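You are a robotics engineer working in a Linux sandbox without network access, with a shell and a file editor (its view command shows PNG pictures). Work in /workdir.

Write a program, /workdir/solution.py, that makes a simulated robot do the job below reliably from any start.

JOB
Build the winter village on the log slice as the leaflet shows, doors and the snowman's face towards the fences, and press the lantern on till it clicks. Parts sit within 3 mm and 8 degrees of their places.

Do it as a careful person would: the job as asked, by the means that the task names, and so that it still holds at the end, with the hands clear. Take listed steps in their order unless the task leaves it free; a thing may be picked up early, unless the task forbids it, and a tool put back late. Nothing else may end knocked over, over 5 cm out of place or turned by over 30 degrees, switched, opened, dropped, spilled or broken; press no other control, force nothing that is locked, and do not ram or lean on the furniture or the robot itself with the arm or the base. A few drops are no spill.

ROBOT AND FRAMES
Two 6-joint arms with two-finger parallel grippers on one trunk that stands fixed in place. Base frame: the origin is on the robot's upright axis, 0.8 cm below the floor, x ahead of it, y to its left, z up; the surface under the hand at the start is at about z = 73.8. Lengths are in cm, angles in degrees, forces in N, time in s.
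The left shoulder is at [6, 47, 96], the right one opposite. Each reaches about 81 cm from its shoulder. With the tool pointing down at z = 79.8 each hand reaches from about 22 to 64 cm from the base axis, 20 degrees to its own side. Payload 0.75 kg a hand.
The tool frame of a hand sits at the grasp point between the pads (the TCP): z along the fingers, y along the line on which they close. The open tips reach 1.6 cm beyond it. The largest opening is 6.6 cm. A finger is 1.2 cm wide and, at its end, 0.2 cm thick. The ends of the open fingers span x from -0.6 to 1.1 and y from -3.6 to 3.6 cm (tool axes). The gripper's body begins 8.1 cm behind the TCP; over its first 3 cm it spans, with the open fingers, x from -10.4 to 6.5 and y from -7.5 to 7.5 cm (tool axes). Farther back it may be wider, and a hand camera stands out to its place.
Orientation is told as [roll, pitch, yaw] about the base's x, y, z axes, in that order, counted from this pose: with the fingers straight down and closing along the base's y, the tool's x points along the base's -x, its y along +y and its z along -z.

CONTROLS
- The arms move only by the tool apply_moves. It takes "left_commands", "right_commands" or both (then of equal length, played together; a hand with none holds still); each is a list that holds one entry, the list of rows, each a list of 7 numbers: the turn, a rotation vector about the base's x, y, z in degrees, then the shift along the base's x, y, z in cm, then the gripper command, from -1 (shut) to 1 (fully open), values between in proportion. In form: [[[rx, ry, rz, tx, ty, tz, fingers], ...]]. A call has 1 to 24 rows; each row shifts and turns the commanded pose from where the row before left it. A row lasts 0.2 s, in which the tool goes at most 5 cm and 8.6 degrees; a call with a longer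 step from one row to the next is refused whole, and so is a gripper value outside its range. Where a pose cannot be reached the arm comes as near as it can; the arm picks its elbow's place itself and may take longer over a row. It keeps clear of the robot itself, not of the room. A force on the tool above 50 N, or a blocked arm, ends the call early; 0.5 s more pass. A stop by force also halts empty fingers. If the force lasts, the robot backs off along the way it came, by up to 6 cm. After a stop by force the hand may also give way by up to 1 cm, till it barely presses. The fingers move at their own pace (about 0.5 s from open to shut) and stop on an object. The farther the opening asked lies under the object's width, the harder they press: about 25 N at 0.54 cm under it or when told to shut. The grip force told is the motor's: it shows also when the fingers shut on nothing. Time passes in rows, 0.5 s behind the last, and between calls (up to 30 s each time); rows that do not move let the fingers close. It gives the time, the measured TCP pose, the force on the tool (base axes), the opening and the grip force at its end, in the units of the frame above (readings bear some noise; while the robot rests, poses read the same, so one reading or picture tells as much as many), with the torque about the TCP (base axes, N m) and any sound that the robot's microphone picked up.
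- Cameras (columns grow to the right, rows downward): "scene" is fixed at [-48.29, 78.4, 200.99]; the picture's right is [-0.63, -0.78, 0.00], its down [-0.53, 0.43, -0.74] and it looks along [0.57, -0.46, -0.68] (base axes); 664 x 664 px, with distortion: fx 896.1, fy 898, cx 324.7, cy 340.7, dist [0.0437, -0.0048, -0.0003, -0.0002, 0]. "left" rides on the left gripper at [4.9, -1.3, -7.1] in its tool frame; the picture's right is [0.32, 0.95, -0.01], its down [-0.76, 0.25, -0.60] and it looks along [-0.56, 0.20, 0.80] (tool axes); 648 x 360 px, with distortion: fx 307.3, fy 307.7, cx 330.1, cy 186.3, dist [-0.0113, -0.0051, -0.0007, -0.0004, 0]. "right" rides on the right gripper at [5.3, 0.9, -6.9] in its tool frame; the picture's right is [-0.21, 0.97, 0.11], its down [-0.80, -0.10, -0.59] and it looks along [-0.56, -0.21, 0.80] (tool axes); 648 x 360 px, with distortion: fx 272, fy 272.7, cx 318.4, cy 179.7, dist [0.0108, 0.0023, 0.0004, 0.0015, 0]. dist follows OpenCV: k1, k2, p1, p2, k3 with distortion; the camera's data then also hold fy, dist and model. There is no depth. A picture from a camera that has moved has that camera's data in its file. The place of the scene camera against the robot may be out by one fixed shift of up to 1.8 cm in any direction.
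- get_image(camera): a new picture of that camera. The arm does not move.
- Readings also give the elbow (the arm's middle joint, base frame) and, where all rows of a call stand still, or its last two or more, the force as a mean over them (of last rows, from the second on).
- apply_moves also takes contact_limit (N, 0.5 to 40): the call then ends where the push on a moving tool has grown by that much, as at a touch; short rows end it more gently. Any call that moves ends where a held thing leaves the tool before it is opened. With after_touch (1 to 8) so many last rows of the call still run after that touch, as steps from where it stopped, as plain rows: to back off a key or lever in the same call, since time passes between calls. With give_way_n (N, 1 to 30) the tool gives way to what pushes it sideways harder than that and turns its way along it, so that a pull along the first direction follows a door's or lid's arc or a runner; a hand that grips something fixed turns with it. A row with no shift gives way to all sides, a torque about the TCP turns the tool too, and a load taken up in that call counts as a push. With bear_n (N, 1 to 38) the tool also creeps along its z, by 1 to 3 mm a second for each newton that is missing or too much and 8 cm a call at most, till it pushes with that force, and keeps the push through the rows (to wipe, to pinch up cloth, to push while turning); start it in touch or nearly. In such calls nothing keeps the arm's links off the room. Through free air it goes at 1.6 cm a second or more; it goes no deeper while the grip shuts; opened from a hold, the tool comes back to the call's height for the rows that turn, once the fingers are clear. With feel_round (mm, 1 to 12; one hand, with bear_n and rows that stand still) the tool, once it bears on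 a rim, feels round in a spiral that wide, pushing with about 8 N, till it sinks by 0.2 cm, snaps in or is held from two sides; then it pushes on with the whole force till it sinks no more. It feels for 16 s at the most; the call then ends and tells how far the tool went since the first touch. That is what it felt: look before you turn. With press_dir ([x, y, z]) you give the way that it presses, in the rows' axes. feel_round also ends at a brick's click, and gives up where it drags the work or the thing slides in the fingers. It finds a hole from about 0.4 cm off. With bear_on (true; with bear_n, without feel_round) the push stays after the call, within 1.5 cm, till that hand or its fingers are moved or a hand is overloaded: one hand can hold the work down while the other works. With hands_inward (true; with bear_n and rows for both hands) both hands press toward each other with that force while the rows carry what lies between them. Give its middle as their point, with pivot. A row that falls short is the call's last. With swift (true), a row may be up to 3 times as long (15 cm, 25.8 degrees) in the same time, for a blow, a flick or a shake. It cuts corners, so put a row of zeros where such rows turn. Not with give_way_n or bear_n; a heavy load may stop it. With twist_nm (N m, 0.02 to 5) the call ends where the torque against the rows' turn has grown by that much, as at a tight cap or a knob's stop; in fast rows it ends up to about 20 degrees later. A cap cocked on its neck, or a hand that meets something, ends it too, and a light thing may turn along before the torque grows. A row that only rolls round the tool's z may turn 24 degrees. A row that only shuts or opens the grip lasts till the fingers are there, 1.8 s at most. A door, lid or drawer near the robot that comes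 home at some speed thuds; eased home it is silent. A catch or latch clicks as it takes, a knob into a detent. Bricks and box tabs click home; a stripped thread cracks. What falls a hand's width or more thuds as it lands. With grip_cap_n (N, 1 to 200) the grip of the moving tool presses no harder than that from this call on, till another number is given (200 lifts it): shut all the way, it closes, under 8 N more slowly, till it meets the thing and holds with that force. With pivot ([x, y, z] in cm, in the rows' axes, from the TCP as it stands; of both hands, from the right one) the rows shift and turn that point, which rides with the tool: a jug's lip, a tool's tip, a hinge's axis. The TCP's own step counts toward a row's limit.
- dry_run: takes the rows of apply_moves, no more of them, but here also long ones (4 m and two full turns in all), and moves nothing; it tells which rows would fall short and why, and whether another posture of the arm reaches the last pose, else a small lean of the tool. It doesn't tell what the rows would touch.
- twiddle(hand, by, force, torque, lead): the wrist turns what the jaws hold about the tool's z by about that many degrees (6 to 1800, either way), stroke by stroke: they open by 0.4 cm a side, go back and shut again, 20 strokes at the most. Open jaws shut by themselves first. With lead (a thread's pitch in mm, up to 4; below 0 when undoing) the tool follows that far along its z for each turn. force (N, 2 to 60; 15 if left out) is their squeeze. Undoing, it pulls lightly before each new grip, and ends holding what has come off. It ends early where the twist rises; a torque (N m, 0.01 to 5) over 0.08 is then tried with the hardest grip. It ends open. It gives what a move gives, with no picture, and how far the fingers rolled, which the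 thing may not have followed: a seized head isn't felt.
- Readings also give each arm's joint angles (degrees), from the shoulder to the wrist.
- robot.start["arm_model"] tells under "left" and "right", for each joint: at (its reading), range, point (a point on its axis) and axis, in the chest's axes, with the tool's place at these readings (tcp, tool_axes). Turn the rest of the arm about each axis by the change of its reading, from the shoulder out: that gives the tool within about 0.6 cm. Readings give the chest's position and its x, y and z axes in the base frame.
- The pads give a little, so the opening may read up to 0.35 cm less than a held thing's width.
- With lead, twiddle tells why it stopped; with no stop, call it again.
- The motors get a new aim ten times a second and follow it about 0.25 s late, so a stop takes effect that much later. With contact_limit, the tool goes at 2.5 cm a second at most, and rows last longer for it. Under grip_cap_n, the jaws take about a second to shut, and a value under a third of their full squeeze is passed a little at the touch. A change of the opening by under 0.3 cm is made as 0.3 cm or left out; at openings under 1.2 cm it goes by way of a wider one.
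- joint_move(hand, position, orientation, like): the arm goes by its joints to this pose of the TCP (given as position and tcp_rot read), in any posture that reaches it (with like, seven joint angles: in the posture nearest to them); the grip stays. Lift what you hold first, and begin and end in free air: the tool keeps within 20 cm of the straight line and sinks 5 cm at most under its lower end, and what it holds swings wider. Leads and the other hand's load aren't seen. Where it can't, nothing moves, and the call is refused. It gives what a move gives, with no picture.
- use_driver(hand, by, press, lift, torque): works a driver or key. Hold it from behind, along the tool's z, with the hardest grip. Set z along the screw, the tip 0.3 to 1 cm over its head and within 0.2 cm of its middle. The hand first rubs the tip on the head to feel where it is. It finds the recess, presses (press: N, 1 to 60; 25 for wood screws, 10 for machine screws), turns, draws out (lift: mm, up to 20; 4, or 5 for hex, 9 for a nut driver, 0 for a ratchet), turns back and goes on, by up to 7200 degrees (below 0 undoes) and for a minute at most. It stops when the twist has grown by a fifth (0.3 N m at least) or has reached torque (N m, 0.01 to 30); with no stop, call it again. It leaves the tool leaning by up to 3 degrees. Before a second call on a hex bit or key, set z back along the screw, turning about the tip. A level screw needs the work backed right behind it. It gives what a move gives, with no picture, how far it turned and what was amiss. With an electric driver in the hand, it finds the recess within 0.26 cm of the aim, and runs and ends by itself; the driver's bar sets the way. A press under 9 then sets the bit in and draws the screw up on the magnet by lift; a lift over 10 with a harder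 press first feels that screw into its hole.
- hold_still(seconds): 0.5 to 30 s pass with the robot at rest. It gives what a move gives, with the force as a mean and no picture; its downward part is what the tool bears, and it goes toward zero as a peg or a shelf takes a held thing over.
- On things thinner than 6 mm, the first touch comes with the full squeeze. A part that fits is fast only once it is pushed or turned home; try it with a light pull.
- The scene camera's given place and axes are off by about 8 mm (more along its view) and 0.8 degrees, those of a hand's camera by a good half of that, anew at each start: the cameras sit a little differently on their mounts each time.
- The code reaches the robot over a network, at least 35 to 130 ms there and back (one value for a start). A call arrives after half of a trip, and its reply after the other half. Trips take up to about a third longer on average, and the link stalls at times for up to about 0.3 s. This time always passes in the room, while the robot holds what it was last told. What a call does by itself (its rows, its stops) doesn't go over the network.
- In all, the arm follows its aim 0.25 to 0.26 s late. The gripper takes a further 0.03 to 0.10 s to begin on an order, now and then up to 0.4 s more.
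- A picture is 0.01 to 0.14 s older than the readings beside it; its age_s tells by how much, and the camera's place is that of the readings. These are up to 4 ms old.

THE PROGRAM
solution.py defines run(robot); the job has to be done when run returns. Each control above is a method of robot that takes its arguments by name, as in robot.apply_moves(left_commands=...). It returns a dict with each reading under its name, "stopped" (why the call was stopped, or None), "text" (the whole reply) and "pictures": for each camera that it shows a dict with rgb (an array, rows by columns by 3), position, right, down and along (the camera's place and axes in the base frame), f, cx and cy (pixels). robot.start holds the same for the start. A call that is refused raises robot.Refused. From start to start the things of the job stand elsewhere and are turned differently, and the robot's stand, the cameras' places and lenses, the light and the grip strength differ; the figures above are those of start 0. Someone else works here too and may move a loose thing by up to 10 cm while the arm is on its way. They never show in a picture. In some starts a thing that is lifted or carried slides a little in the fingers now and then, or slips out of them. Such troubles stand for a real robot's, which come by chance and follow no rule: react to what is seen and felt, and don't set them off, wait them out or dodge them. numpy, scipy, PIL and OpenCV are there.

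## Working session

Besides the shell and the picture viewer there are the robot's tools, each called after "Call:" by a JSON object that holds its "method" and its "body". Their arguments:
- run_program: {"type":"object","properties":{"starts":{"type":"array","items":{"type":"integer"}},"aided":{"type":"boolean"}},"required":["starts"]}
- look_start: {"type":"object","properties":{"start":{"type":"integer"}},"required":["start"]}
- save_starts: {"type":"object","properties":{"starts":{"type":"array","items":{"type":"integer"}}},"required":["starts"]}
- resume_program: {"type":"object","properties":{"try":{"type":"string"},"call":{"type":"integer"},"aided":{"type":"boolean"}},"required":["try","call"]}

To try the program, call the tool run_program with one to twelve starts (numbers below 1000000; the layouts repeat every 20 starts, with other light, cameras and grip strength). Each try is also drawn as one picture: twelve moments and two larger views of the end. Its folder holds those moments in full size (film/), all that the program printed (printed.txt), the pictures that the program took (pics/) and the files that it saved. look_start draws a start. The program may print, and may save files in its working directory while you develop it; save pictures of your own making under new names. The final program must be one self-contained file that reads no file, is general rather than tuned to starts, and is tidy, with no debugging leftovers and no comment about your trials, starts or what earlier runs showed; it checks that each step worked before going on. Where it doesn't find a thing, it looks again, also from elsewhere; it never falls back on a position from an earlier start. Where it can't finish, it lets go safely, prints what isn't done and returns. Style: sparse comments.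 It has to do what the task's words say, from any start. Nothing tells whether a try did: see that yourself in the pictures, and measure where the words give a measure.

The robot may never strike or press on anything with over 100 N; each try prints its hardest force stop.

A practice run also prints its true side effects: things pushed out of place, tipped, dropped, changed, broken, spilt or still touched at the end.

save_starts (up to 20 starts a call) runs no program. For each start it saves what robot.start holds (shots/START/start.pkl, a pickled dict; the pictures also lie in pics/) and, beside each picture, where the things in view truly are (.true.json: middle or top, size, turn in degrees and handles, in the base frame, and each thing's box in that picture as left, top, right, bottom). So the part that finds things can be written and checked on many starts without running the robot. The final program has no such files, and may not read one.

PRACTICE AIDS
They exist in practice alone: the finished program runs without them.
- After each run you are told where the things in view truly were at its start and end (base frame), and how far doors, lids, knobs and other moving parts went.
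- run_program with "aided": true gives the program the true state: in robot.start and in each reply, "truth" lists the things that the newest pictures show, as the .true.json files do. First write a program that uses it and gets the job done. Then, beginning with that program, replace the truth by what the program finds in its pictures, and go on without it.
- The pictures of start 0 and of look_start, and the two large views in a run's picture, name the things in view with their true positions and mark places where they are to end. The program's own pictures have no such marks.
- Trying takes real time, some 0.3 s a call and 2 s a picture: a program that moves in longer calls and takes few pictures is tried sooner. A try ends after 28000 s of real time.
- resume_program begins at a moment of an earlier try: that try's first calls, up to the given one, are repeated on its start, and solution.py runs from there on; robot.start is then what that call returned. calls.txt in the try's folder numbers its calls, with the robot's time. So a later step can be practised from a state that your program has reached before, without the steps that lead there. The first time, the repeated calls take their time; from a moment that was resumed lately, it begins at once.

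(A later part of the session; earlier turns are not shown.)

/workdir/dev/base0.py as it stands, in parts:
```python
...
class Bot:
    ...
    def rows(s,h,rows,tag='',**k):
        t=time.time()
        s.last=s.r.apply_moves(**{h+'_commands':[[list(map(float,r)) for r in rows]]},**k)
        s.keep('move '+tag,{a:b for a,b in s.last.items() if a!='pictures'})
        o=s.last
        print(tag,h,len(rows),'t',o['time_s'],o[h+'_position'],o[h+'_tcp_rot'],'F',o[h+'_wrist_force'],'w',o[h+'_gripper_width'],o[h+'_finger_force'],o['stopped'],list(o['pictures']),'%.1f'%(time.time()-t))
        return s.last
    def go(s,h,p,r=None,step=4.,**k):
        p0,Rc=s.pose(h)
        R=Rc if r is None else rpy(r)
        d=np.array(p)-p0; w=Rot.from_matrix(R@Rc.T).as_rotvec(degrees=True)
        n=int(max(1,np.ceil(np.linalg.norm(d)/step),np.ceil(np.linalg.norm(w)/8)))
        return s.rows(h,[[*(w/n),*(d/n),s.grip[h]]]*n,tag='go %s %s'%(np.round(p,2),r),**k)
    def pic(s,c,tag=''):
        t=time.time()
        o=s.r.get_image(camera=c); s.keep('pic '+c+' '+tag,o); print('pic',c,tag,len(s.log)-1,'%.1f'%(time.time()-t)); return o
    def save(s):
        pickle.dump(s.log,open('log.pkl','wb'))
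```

View /workdir/tmp/a.jpg

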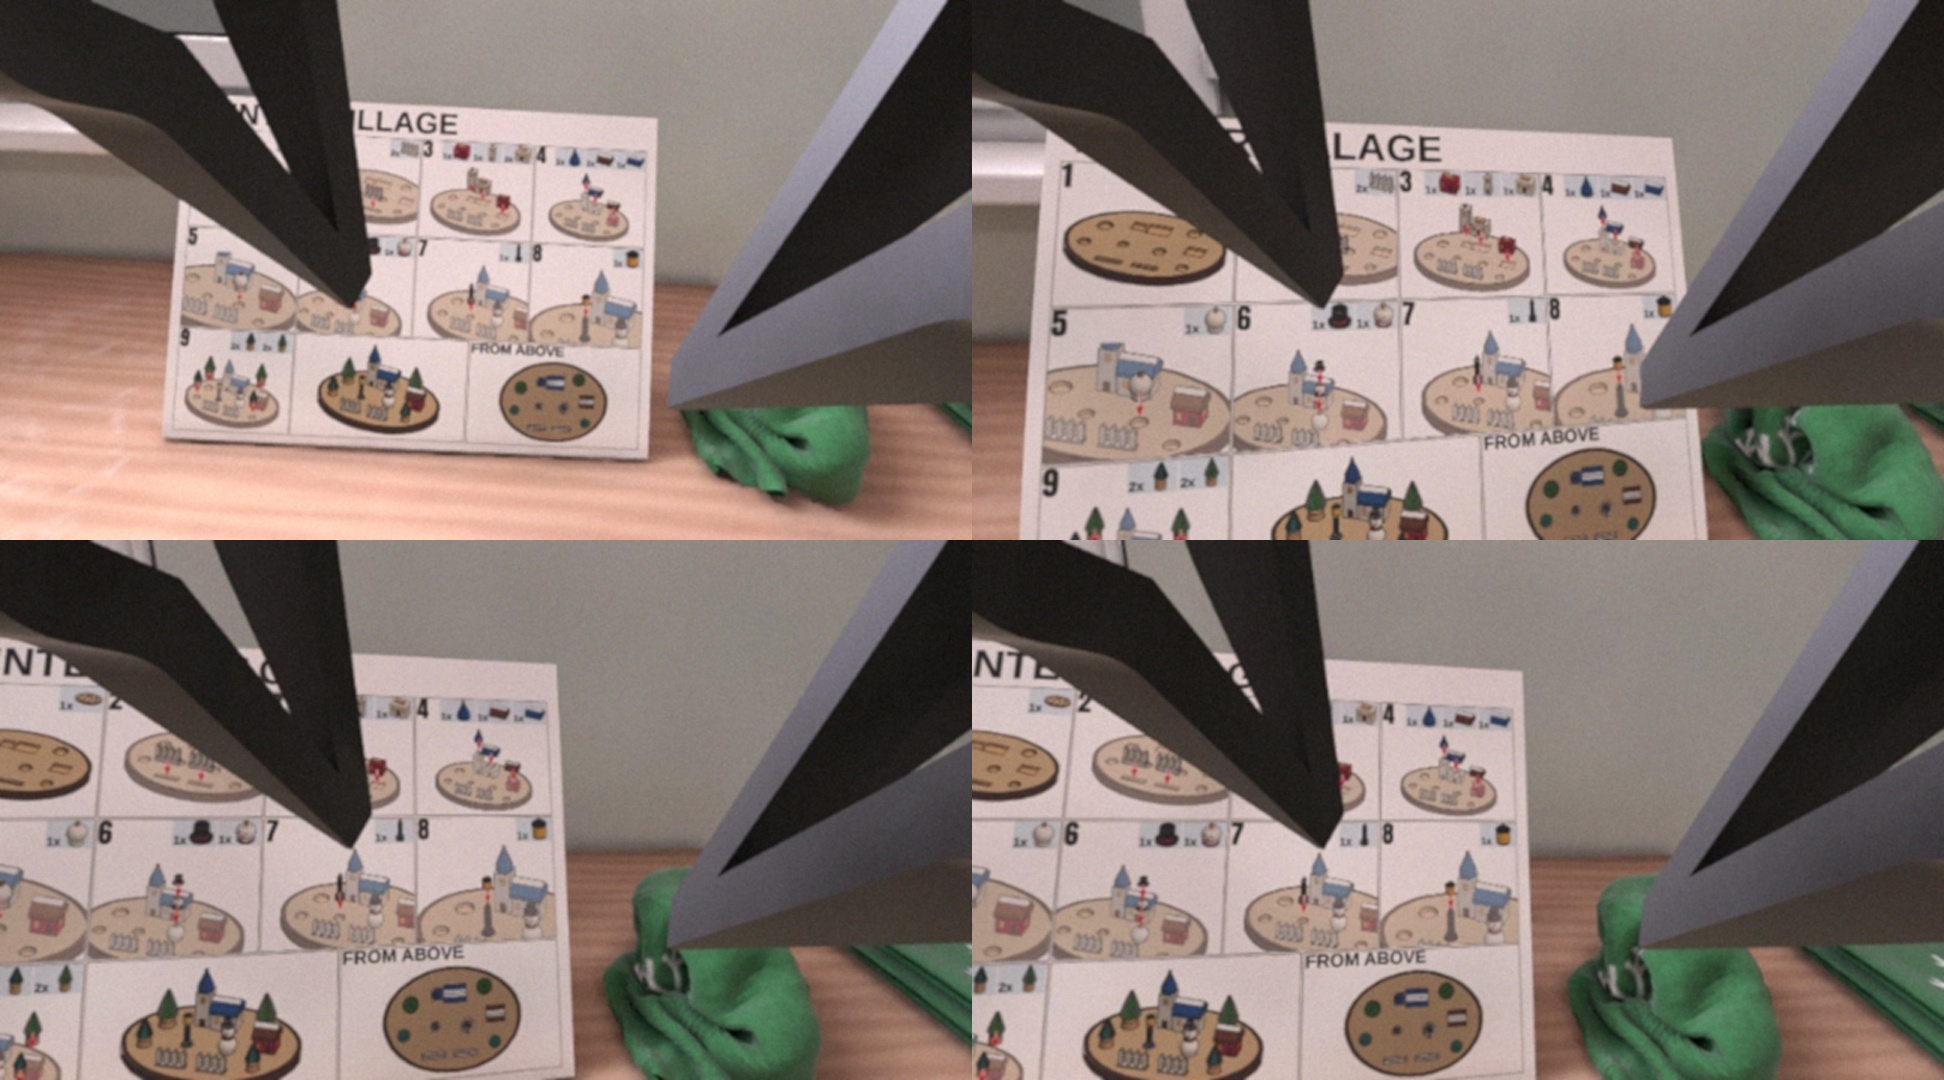

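```bash
cd /workdir && python3 - <<'E'
import pickle, numpy as np, cv2
ims=[]
from scipy.spatial.transform import Rotation as Rot
R0=np.diag([-1.,1,-1])
def rpy(r): return Rot.from_euler('xyz',r,degrees=True).as_matrix()@R0
for s in range(20):
    d=pickle.load(open(f'shots/{s}/start.pkl','rb'))
    for h in ['left','right']:
        p=d['pictures'][h]
        im=p['rgb'].copy()
        g=cv2.cvtColor(im,cv2.COLOR_RGB2GRAY).astype(np.float32)
        m=np.hypot(cv2.Sobel(g,-1,1,0),cv2.Sobel(g,-1,0,1)); g2=cv2.GaussianBlur(g,(0,0),2); m2=np.hypot(cv2.Sobel(g2,-1,1,0),cv2.Sobel(g2,-1,0,1))
        R=rpy(d[h+'_tcp_rot'])
        print(s,h,'sharp %.2f'%(np.percentile(m,99.9)/np.percentile(m2,99.9)),'sat %.2f'%(g>250).mean(), p['f'],p['cx'],p['cy'],np.round(R.T@(p['position']-d[h+'_position']),2),np.round(R.T@p['along'],2),np.round(R.T@p['right'],2))
        cv2.putText(im,f'{s}{h[0]}',(10,340),0,1.2,(255,255,0),2)
        ims.append(cv2.resize(im,(396,220),interpolation=cv2.INTER_AREA))
cv2.imwrite('tmp/a.jpg',np.vstack([np.hstack(ims[i:i+5]) for i in range(0,40,5)])[...,::-1])
E
```

```text
0 left sharp 1.94 sat 0.00 307.3 330.1 186.3 [ 4.92 -1.21 -7.13] [-0.56  0.2   0.8 ] [ 0.32  0.95 -0.01]
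0 right sharp 2.22 sat 0.08 272.0 318.4 179.7 [ 5.35  0.89 -6.81] [-0.56 -0.21  0.8 ] [-0.21  0.97  0.11]
1 left sharp 2.30 sat 0.00 268.7 305.2 179.9 [ 5.05 -1.71 -6.81] [-0.58  0.21  0.79] [ 0.32  0.95 -0.01]
1 right sharp 2.75 sat 0.00 276.3 319.4 169.2 [ 4.88  1.02 -6.67] [-0.6  -0.13  0.79] [-0.18  0.98  0.02]
2 left sharp 2.07 sat 0.00 292.8 328.7 176.6 [ 4.98 -1.13 -6.71] [-0.51  0.14  0.85] [ 0.23  0.97 -0.02]
2 right sharp 2.32 sat 0.00 264.7 341.7 182.6 [ 4.73  1.39 -6.93] [-0.63 -0.15  0.76] [-0.25  0.97 -0.02]
3 left sharp 2.59 sat 0.12 259.9 335.0 172.5 [ 5.13 -0.92 -6.83] [-0.55  0.17  0.82] [ 0.22  0.97 -0.05]
3 right sharp 2.41 sat 0.00 277.0 308.0 178.7 [ 5.4   0.89 -6.49] [-0.63 -0.17  0.76] [-0.23  0.97  0.03]
4 left sharp 2.14 sat 0.14 287.5 330.6 174.1 [ 5.1  -1.44 -6.76] [-0.62  0.19  0.76] [0.31 0.95 0.01]
4 right sharp 2.33 sat 0.01 248.7 325.7 190.1 [ 5.07  1.08 -6.84] [-0.55 -0.16  0.82] [-0.23  0.97  0.03]
5 left sharp 2.65 sat 0.00 284.5 307.2 190.8 [ 5.27 -1.36 -6.71] [-0.59  0.16  0.79] [0.33 0.94 0.06]
5 right sharp 2.05 sat 0.00 252.8 316.2 186.0 [ 5.14  0.91 -6.94] [-0.58 -0.14  0.8 ] [-0.18  0.98  0.04]
6 left sharp 2.60 sat 0.00 294.6 327.1 184.3 [ 5.07 -1.18 -6.85] [-0.63  0.17  0.76] [0.33 0.94 0.06]
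6 right sharp 2.53 sat 0.00 313.6 330.2 180.0 [ 4.98  1.59 -7.  ] [-0.61 -0.22  0.76] [-0.24  0.97  0.09]
7 left sharp 2.13 sat 0.07 232.0 325.8 179.5 [ 5.58 -1.48 -6.94] [-0.51  0.18  0.84] [ 0.27  0.96 -0.03]
7 right sharp 2.49 sat 0.05 298.2 318.9 179.3 [ 4.93  1.59 -6.41] [-0.58 -0.09  0.81] [-0.16  0.99 -0.01]
8 left sharp 2.74 sat 0.02 276.2 335.4 184.9 [ 5.39 -1.51 -6.84] [-0.55  0.16  0.82] [ 0.25  0.97 -0.03]
8 right sharp 2.01 sat 0.00 286.3 315.7 190.8 [ 5.2   1.51 -6.57] [-0.55 -0.14  0.83] [-0.25  0.97 -0.  ]
9 left sharp 2.81 sat 0.05 264.8 315.0 181.5 [ 5.12 -1.09 -7.1 ] [-0.59  0.21  0.78] [ 0.32  0.95 -0.01]
9 right sharp 1.85 sat 0.00 318.9 322.8 184.9 [ 5.35  1.63 -6.89] [-0.53 -0.14  0.83] [-0.29  0.96 -0.02]
10 left sharp 2.02 sat 0.00 297.0 326.7 175.5 [ 5.19 -1.11 -6.78] [-0.54  0.11  0.83] [0.21 0.98 0.01]
10 right sharp 1.87 sat 0.00 267.9 307.3 182.8 [ 4.47  1.71 -6.37] [-0.61 -0.2   0.76] [-0.29  0.96  0.02]
11 left sharp 2.61 sat 0.00 250.8 320.7 181.5 [ 4.61 -1.36 -6.74] [-0.49  0.19  0.85] [0.37 0.93 0.  ]
11 right sharp 2.72 sat 0.00 286.0 312.7 184.8 [ 4.96  1.32 -6.4 ] [-0.63 -0.15  0.76] [-0.23  0.97  0.  ]
12 left sharp 1.80 sat 0.00 250.6 323.4 179.9 [ 4.82 -1.7  -6.91] [-0.57  0.19  0.8 ] [ 0.31  0.95 -0.  ]
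12 right sharp 2.39 sat 0.00 295.4 331.9 178.5 [ 5.4   2.07 -6.74] [-0.56 -0.08  0.82] [-0.2   0.98 -0.04]
13 left sharp 2.03 sat 0.01 263.8 343.4 186.0 [ 4.84 -1.45 -7.08] [-0.55  0.08  0.83] [0.17 0.99 0.01]
13 right sharp 2.08 sat 0.00 248.4 328.3 178.9 [ 5.19  0.68 -6.82] [-0.55 -0.14  0.82] [-0.18  0.98  0.05]
14 left sharp 2.26 sat 0.05 293.0 322.5 188.5 [ 5.28 -2.02 -7.17] [-0.58  0.12  0.81] [ 0.16  0.99 -0.03]
14 right sharp 1.90 sat 0.06 290.5 317.1 173.0 [ 5.5   0.91 -6.41] [-0.51 -0.13  0.85] [-0.23  0.97  0.01]
15 left sharp 2.30 sat 0.00 247.6 338.2 176.9 [ 5.55 -1.07 -6.74] [-0.52  0.1   0.85] [0.22 0.98 0.01]
15 right sharp 2.42 sat 0.00 247.6 331.3 178.1 [ 5.17  1.6  -6.51] [-0.62 -0.2   0.76] [-0.25  0.97  0.04]
16 left sharp 2.49 sat 0.08 300.6 329.4 183.3 [ 5.26 -1.61 -6.93] [-0.52  0.18  0.84] [ 0.2   0.98 -0.09]
16 right sharp 2.07 sat 0.05 306.0 323.2 187.8 [ 4.43  1.73 -6.47] [-0.57 -0.11  0.82] [-0.17  0.99  0.02]
17 left sharp 2.77 sat 0.16 238.6 324.6 180.2 [ 5.23 -0.75 -7.03] [-0.6   0.21  0.77] [0.34 0.94 0.01]
17 right sharp 1.84 sat 0.00 293.5 304.6 184.0 [ 5.15  1.46 -6.51] [-0.62 -0.1   0.78] [-0.24  0.97 -0.07]
18 left sharp 2.58 sat 0.24 299.8 331.8 175.3 [ 5.22 -1.12 -6.87] [-0.59  0.22  0.78] [ 0.23  0.97 -0.1 ]
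18 right sharp 2.24 sat 0.00 292.7 316.8 171.3 [ 4.55  1.28 -6.49] [-0.52 -0.18  0.84] [-0.26  0.96  0.04]
19 left sharp 2.05 sat 0.00 262.5 321.1 181.9 [ 5.17 -1.37 -6.82] [-0.56  0.17  0.81] [ 0.2   0.98 -0.07]
19 right sharp 2.05 sat 0.01 286.1 323.3 175.0 [ 5.48  1.49 -6.94] [-0.61 -0.12  0.79] [-0.3   0.95 -0.09]
```

View /workdir/tmp/a.jpg

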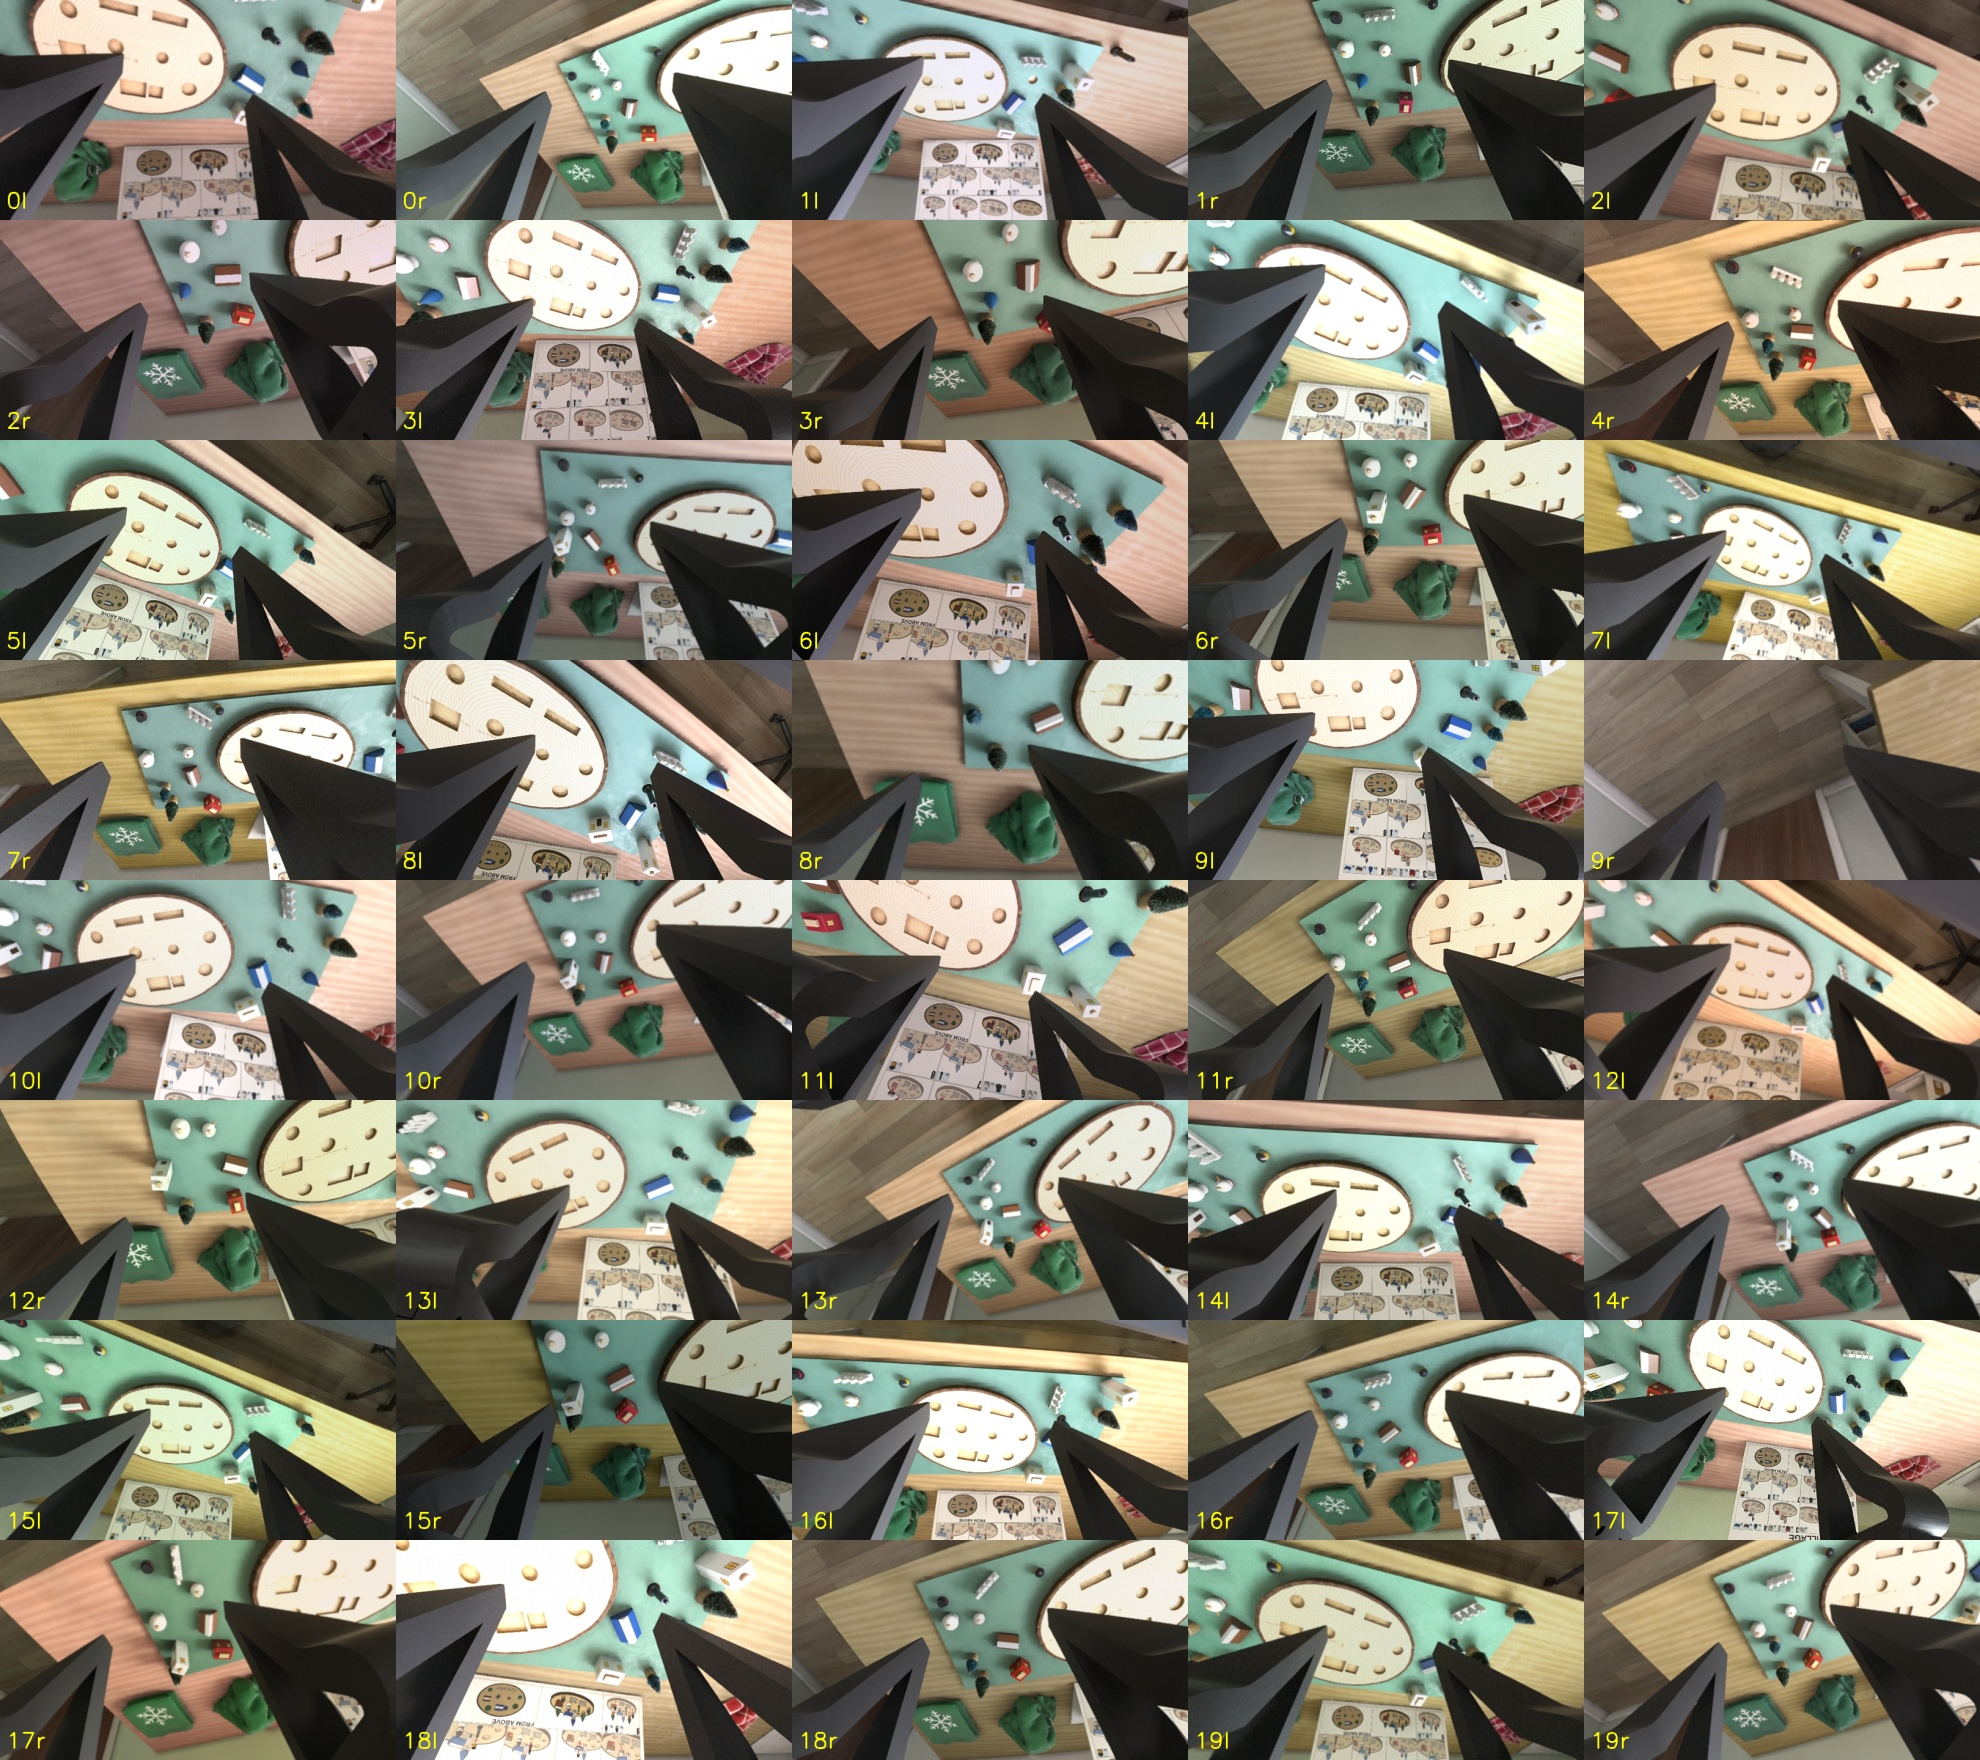

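```bash
cd /workdir && cat > dev/kin0.py <<'E'
SIDE={'left':1,'right':-1}
def rx(a): c,s=np.cos(a),np.sin(a); return np.array([[1,0,0],[0,c,-s],[0,s,c]])
def ry(a): c,s=np.cos(a),np.sin(a); return np.array([[c,0,s],[0,1,0],[-s,0,c]])
def rz(a): c,s=np.cos(a),np.sin(a); return np.array([[c,-s,0],[s,c,0],[0,0,1]])
def tool(yaw,tilt): return rz(np.radians(yaw))@ry(-np.radians(tilt))@R0
def torpy(R): return Rot.from_matrix(R@R0).as_euler('xyz',degrees=True)
def shoulder(h): return np.array([6,47*SIDE[h],96.])
def reach(h,p,R): return np.linalg.norm(p-20*R[:,2]-shoulder(h))
def radial(h,p): d=np.array(p)-shoulder(h); return np.degrees(np.arctan2(d[1],d[0]))
E
cat dev/base0.py dev/kin0.py > solution.py; cat >> solution.py <<'E'
def run(robot):
    b=Bot(robot)
    try:
        T=robot.start['truth']; L=T[0]; c=np.array(L['centre']); top=L['foot_top_z'][1]
        park={'left':[25,40,108],'right':[25,-40,108]}
        for h in park: b.go(h,park[h],[0,0,0])
        o=b.pic('scene')
        rng=np.random.default_rng(0)
        for h in ['left','right']:
            n=0
            while n<22:
                p=c+[*rng.uniform([-9,-14],[9,14]),0]; p[2]=top+rng.uniform(4,8 if n<12 else 20)
                if np.hypot((p[0]-c[0])/9,(p[1]-c[1])/12)>1 and p[2]<top+11: continue
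                R=tool(radial(h,p)+rng.uniform(-70,70),rng.uniform(-12,20))
                if reach(h,p,R)>59.5: continue
                b.go(h,p,torpy(R)); b.rows(h,[[0]*6+[1]]); b.pic(h,'log'); n+=1
            p=c+[-4,5*SIDE[h],0]; p[2]=top+4
            b.go(h,p,torpy(tool(radial(h,p),0)))
            for g in [1,.5,0,-.5,-1,1]:
                b.rows(h,[[0]*6+[g]]*3); b.pic(h,'finger')
            b.go(h,p+[0,0,10])
            for t in T[1:]:
                p=np.array(t['centre'])
                if (p[1]-c[1])*SIDE[h]<0: continue
                p[2]=top+10.5
                for dy in [-60,0,60]:
                    for tilt in range(0,50,5):
                        R=tool(radial(h,p)+dy,tilt); q=p-8*rz(np.radians(radial(h,p)+dy))[:,0]
                        if 15<reach(h,q,R)<59.5:
                            b.go(h,q,torpy(R)); b.rows(h,[[0]*6+[1]]); b.pic(h,t['name']); break
            b.go(h,park[h],[0,0,0])
    finally: b.save()
E
```

```text
(no output)
```

Call:
{"method": "run_program", "body": {"starts": [11,6], "aided": true}}

```text
start 11: the program ran to its end; ended at 313 s after 297 calls; force stops 0; side effects: none; picture: runs/004_start11/film.png
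truly, at the start (base frame, cm): log slice middle [39.8, 10.3, 75.1], turned -95.0 degrees; white church middle [46.8, 34.2, 76.4], turned -166.0 degrees; white tower middle [46.0, 45.4, 78.5], turned 24.0 degrees; red cottage middle [51.5, -9.3, 76.1], turned -75.0 degrees; blue church roof middle [36.5, 37.5, 75.4], turned -31.0 degrees; brown cottage roof middle [44.2, -9.8, 75.4], turned 101.0 degrees; blue spire middle [34.8, 47.3, 76.4], turned -103.0 degrees; tall green fir middle [26.1, 45.7, 78.2], turned 1.0 degrees; tall green fir middle [52.8, -20.1, 78.2], turned 28.0 degrees; small teal spruce middle [22.8, 40.7, 77.2], turned 26.0 degrees; small teal spruce middle [45.7, -19.4, 77.2], turned -31.0 degrees; snowman body middle [39.6, -23.7, 76.2], turned 157.0 degrees; snowman head middle [36.3, -14.3, 75.4], turned -123.0 degrees; top hat middle [31.5, -24.6, 74.8], turned -139.0 degrees; lamp post middle [29.3, 35.5, 76.4], turned -176.0 degrees; short picket fence middle [23.5, 31.9, 76.0], turned 99.0 degrees
truly, at the end (base frame, cm): log slice middle [39.8, 10.3, 75.1], turned -95.0 degrees; white church middle [46.8, 34.2, 76.4], turned -166.0 degrees; white tower middle [46.0, 45.4, 78.5], turned 24.0 degrees; red cottage middle [51.5, -9.3, 76.1], turned -75.0 degrees; blue church roof middle [36.5, 37.5, 75.4], turned -31.0 degrees; brown cottage roof middle [44.2, -9.8, 75.4], turned 101.0 degrees; blue spire middle [34.8, 47.3, 76.4], turned -103.0 degrees; tall green fir middle [26.1, 45.7, 78.2], turned 1.0 degrees; tall green fir middle [52.8, -20.1, 78.2], turned 28.0 degrees; small teal spruce middle [22.8, 40.7, 77.2], turned 26.0 degrees; small teal spruce middle [45.7, -19.4, 77.2], turned -31.0 degrees; snowman body middle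 [39.6, -23.7, 76.2], turned 157.0 degrees; snowman head middle [36.3, -14.3, 75.4], turned -123.0 degrees; top hat middle [31.5, -24.6, 74.8], turned -139.0 degrees; lamp post middle [29.3, 35.5, 76.4], turned -176.0 degrees; short picket fence middle [23.5, 31.9, 76.0], turned 99.0 degrees
an body 272 0.4
go [ 33.03 -28.26  86.8 ] [ 0.         0.        34.7394658] right 8 t 284.7 [32.97, -27.83, 87.1] [2.1, 1.1, 34.6] F [7.9, 6.4, -4.4] w 6.57 0.1 None [] 1.2
 right 1 t 285.5 [33.0, -27.86, 87.1] [2.2, 1.1, 34.7] F [8.4, 5.1, -4.6] w 6.57 0.1 None [] 0.4
pic right snowman body 275 0.4
go [ 40.26 -31.67  86.8 ] [ 0.         0.        94.7394658] right 8 t 287.7 [40.03, -31.73, 87.45] [0.6, -1.6, 94.5] F [-10.3, -2.8, -0.1] w 6.57 0.0 None [] 1.4
 right 1 t 288.5 [40.07, -31.75, 87.46] [0.6, -1.6, 94.5] F [-10.8, -4.2, -0.2] w 6.57 0.0 None [] 0.4
pic right snowman body 278 0.4
go [ 28.5  -12.53  86.8 ] [  0.          0.        -12.8183586] right 14 t 291.9 [28.74, -13.08, 86.66] [-1.5, -0.1, -12.5] F [-6.3, -10.9, -0.7] w 6.57 0.1 None [] 2.0
 right 1 t 292.6 [28.73, -13.04, 86.64] [-1.5, -0.1, -12.6] F [-5.3, -10.5, -0.6] w 6.57 0.0 None [] 0.6
pic right snowman head 281 0.4
go [ 30.86 -20.17  86.8 ] [ 0.         0.        47.1816414] right 8 t 294.9 [30.71, -19.71, 85.97] [0.7, 2.0, 47.0] F [7.9, 9.1, -3.6] w 6.57 0.1 None [] 1.3
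 right 1 t 295.6 [30.7, -19.81, 85.98] [0.7, 2.1, 47.0] F [8.7, 10.0, -2.8] w 6.57 0.0 None [] 0.4
pic right snowman head 284 0.4
go [ 38.66 -21.94  86.8 ] [  0.          0.        107.1816414] right 8 t 297.8 [38.56, -21.95, 87.62] [0.8, -1.8, 107.1] F [-9.9, -6.8, -0.8] w 6.57 0.0 None [] 1.3
 right 1 t 298.6 [38.6, -21.93, 87.62] [0.8, -1.8, 107.2] F [-10.4, -7.0, -0.4] w 6.57 0.1 None [] 0.4
pic right snowman head 287 0.4
go [ 23.92 -22.03  86.8 ] [  0.           0.         -18.70291354] right 16 t 302.4 [24.27, -22.19, 86.39] [-2.2, 0.0, -18.6] F [7.1, 8.3, -2.5] w 6.57 0.1 None [] 2.2
 right 1 t 303.2 [24.18, -22.15, 86.38] [-2.3, 0.0, -18.8] F [7.2, 8.2, -2.6] w 6.57 0.1 None [] 0.4
pic right top hat 290 0.4
go [ 25.49 -29.88  86.8 ] [ 0.          0.         41.29708646] right 8 t 305.7 [25.38, -29.77, 87.07] [1.7, 0.9, 41.4] F [5.9, 6.8, -3.2] w 6.57 0.1 None [] 1.4
 right 1 t 306.4 [25.38, -29.77, 87.07] [1.7, 0.9, 41.6] F [5.8, 6.4, -4.4] w 6.57 0.0 None [] 0.4
pic right top hat 293 0.4
go [ 33.07 -32.44  86.8 ] [  0.           0.         101.29708646] right 8 t 308.6 [32.76, -32.43, 87.16] [0.6, -1.4, 101.0] F [-8.0, -4.1, -0.4] w 6.57 0.1 None [] 1.2
 right 1 t 309.4 [32.82, -32.46, 87.19] [0.6, -1.4, 101.1] F [-8.3, -3.8, 0.1] w 6.57 0.0 None [] 0.6
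pic right top hat 296 0.4
go [ 25 -40 108] [0, 0, 0] right 13 t 312.6 [25.46, -39.74, 107.29] [-1.0, 1.6, 0.8] F [1.3, -0.1, -6.6] w 6.57 0.1 None [] 1.7

start 6: the program ran to its end; ended at 334 s after 300 calls; force stops 0; side effects: none; picture: runs/004_start6/film.png
truly, at the start (base frame, cm): log slice middle [45.5, -2.6, 76.2], turned -80.0 degrees; white church middle [60.0, 21.6, 77.5], turned 14.0 degrees; white tower middle [46.1, -33.2, 79.6], turned 174.0 degrees; red cottage middle [56.0, -22.3, 77.2], turned 97.0 degrees; blue church roof middle [50.7, 23.8, 76.5], turned 29.0 degrees; brown cottage roof middle [46.0, -26.1, 76.5], turned 142.0 degrees; blue spire middle [58.6, 32.7, 77.5], turned 0.0 degrees; tall green fir middle [44.5, 30.4, 79.4], turned 110.0 degrees; tall green fir middle [55.6, -37.1, 79.4], turned 26.0 degrees; small teal spruce middle [50.9, 34.8, 78.4], turned 174.0 degrees; small teal spruce middle [38.5, 32.3, 78.4], turned -61.0 degrees; snowman body middle [38.8, -33.2, 77.3], turned -139.0 degrees; snowman head middle [39.1, -25.8, 76.5], turned 84.0 degrees; top hat middle [29.7, -32.4, 75.9], turned 24.0 degrees; lamp post middle [43.4, 24.5, 77.5], turned 158.0 degrees; short picket fence middle [37.7, 21.2, 77.1], turned 77.0 degrees
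truly, at the end (base frame, cm): log slice middle [45.5, -2.6, 76.2], turned -80.0 degrees; white church middle [60.0, 21.6, 77.5], turned 14.0 degrees; white tower middle [46.1, -33.2, 79.6], turned 174.0 degrees; red cottage middle [56.0, -22.3, 77.2], turned 97.0 degrees; blue church roof middle [50.7, 23.8, 76.5], turned 29.0 degrees; brown cottage roof middle [46.0, -26.1, 76.5], turned 142.0 degrees; blue spire middle [58.6, 32.7, 77.5], turned 0.0 degrees; tall green fir middle [44.5, 30.4, 79.4], turned 110.0 degrees; tall green fir middle [55.6, -37.1, 79.4], turned 26.0 degrees; small teal spruce middle [50.9, 34.8, 78.4], turned 174.0 degrees; small teal spruce middle [38.5, 32.3, 78.4], turned -61.0 degrees; snowman body middle [38.8, -33.2, 77.3], turned -139.0 degrees; snowman head middle [39.1, -25.8, 76.5], turned 84.0 degrees; top hat middle [29.7, -32.4, 75.9], turned 24.0 degrees; lamp post middle [43.4, 24.5, 77.5], turned 158.0 degrees; short picket fence middle [37.7, 21.2, 77.1], turned 77.0 degrees
nowman body 275 0.4
go [ 31.43 -36.3   87.9 ] [ 0.          0.         22.81803374] right 8 t 305.1 [31.51, -36.01, 88.18] [1.4, 0.9, 22.4] F [9.8, 4.0, -4.6] w 6.56 0.0 None [] 1.3
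 right 1 t 305.9 [31.5, -36.05, 88.18] [1.5, 0.9, 22.4] F [10.1, 3.9, -3.9] w 6.56 0.1 None [] 0.5
pic right snowman body 278 0.4
go [ 37.8  -41.14  87.9 ] [ 0.          0.         82.81803374] right 8 t 308.2 [37.35, -41.05, 88.27] [0.6, -1.2, 82.6] F [-9.8, -1.2, 0.4] w 6.56 0.1 None [] 1.4
 right 1 t 309.1 [37.45, -41.1, 88.23] [0.7, -1.2, 82.9] F [-8.7, -0.5, -1.7] w 6.56 0.1 None [] 0.5
pic right snowman body 281 0.4
go [ 31.99 -22.12  87.9 ] [  0.           0.         -27.36111322] right 14 t 312.6 [32.15, -22.58, 87.94] [-1.2, 0.1, -26.9] F [-6.9, -8.2, -0.1] w 6.56 0.1 None [] 2.0
 right 1 t 313.5 [32.14, -22.57, 87.93] [-1.2, 0.1, -27.0] F [-6.1, -8.0, 0.2] w 6.56 0.0 None [] 0.6
pic right snowman head 284 0.5
go [ 32.36 -30.11  87.9 ] [ 0.          0.         32.63888678] right 8 t 316.1 [32.42, -29.68, 87.27] [0.5, 1.7, 32.3] F [8.7, 6.1, -2.0] w 6.56 0.1 None [] 1.5
 right 1 t 316.9 [32.43, -29.69, 87.29] [0.5, 1.5, 32.4] F [9.8, 7.5, -2.1] w 6.56 0.1 None [] 0.8
pic right snowman head 287 0.4
go [ 39.47 -33.79  87.9 ] [ 0.          0.         92.63888678] right 8 t 319.2 [39.23, -33.75, 88.65] [0.6, -1.5, 92.2] F [-9.8, -3.4, -0.7] w 6.56 0.0 None [] 1.4
 right 1 t 320.1 [39.25, -33.78, 88.65] [0.7, -1.5, 92.3] F [-9.5, -2.8, -0.8] w 6.56 0.0 None [] 0.5
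pic right snowman head 290 0.5
go [ 22.66 -28.6   87.9 ] [  0.           0.         -28.36552869] right 16 t 324.0 [22.99, -28.83, 87.57] [-2.2, 0.1, -27.7] F [7.3, 7.1, -1.6] w 6.56 0.0 None [] 2.2
 right 1 t 324.9 [22.99, -28.82, 87.57] [-2.0, 0.1, -27.8] F [7.2, 7.3, -1.8] w 6.56 0.1 None [] 0.5
pic right top hat 293 0.5
go [ 22.89 -36.6   87.9 ] [ 0.          0.         31.63447131] right 8 t 327.2 [22.89, -36.23, 88.07] [1.3, 0.6, 31.2] F [8.4, 6.4, -4.5] w 6.56 0.0 None [] 1.3
 right 1 t 328.1 [22.88, -36.26, 88.07] [1.3, 0.6, 31.2] F [8.5, 5.9, -3.3] w 6.56 0.1 None [] 0.5
pic right top hat 296 0.5
go [ 29.93 -40.4   87.9 ] [ 0.          0.         91.63447131] right 8 t 330.4 [29.39, -40.55, 88.0] [0.8, -0.7, 91.5] F [-8.5, -0.8, 0.5] w 6.56 0.0 None [] 1.4
 right 1 t 331.2 [29.44, -40.58, 87.99] [0.8, -0.7, 91.6] F [-8.4, -1.4, 0.8] w 6.56 0.0 None [] 0.5
pic right top hat 299 0.5
go [ 25 -40 108] [0, 0, 0] right 12 t 334.4 [25.71, -39.93, 107.39] [-1.4, 1.3, 0.3] F [2.4, 0.2, -5.8] w 6.56 0.1 None [] 1.9
```

```bash
cd /workdir; ls runs; df -h . | tail -1
```

```text
002_start1
003_start0
004_start11
004_start6
/dev/vda        252G  1.7G   80G   2% /
```

```bash
cd /workdir && cat > dev/u0.py <<'E'
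import pickle, numpy as np, cv2
exec(open('/workdir/dev/base0.py').read()); exec(open('/workdir/dev/kin0.py').read())
np.set_printoptions(precision=2,suppress=True,linewidth=170)
def load(run):
    L=pickle.load(open(f'/workdir/runs/{run}/log.pkl','rb')); out=[]; last=L[0][1]
    for i,(tag,o) in enumerate(L):
        if tag.startswith('move'): last=o
        if tag.startswith('pic'):
            _,h,t=tag.split(' ',2); p=dict(o['pictures'][h]); p.update(h=h,tag=t,i=i,read=last,truth=o.get('truth'))
            p['R']=np.array([p['right'],p['down'],p['along']]).T; p['K']=np.array([[p['f'],0,p['cx']],[0,p['fy'],p['cy']],[0,0,1]])
            out.append(p)
    return L[0][1],out
def proj(p,X,R=None,t=None):
    R=p['R'] if R is None else R; t=p['position'] if t is None else t
    Y=(np.atleast_2d(X)-t)@R
    return cv2.projectPoints(Y.astype(float),np.zeros(3),np.zeros(3),p['K'],p['dist'])[0][:,0]
def mont(ims,n,fn='/workdir/tmp/a.jpg'):
    ims=list(ims)
    while len(ims)%n: ims.append(np.zeros_like(ims[0]))
    cv2.imwrite(fn,np.vstack([np.hstack(ims[i:i+n]) for i in range(0,len(ims),n)])[...,::-1],[cv2.IMWRITE_JPEG_QUALITY,92])
E
python3 - <<'E'
exec(open('/workdir/dev/u0.py').read())
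st,P=load('004_start11')
L=[p for p in P if p['tag']=='log']
mont([p['rgb'] for p in L[:6]+L[22:28]],3)
ims=[]
for run in ['004_start11']:
  st,P=load(run)
  for p in P:
    if p['tag'] in('log','finger',''): continue
    c=[t for t in st['truth'] if t['name']==p['tag']]
    c=min(c,key=lambda t:np.linalg.norm(np.array(t['centre'])-(np.array(p['read'][p['h']+'_position'])-8*rpy(p['read'][p['h']+'_tcp_rot'])[:,0])))
    u=proj(p,np.array(c['centre']))[0]
    s=min(130,max(c['size'])*22); 
    im=cv2.getRectSubPix(p['rgb'],(int(s),int(s)),tuple(u)); ims.append(cv2.resize(im,(220,220),interpolation=cv2.INTER_CUBIC)[::-1,::-1])
mont(ims,9,'/workdir/tmp/b.jpg')
E
```

```text
(no output)
```

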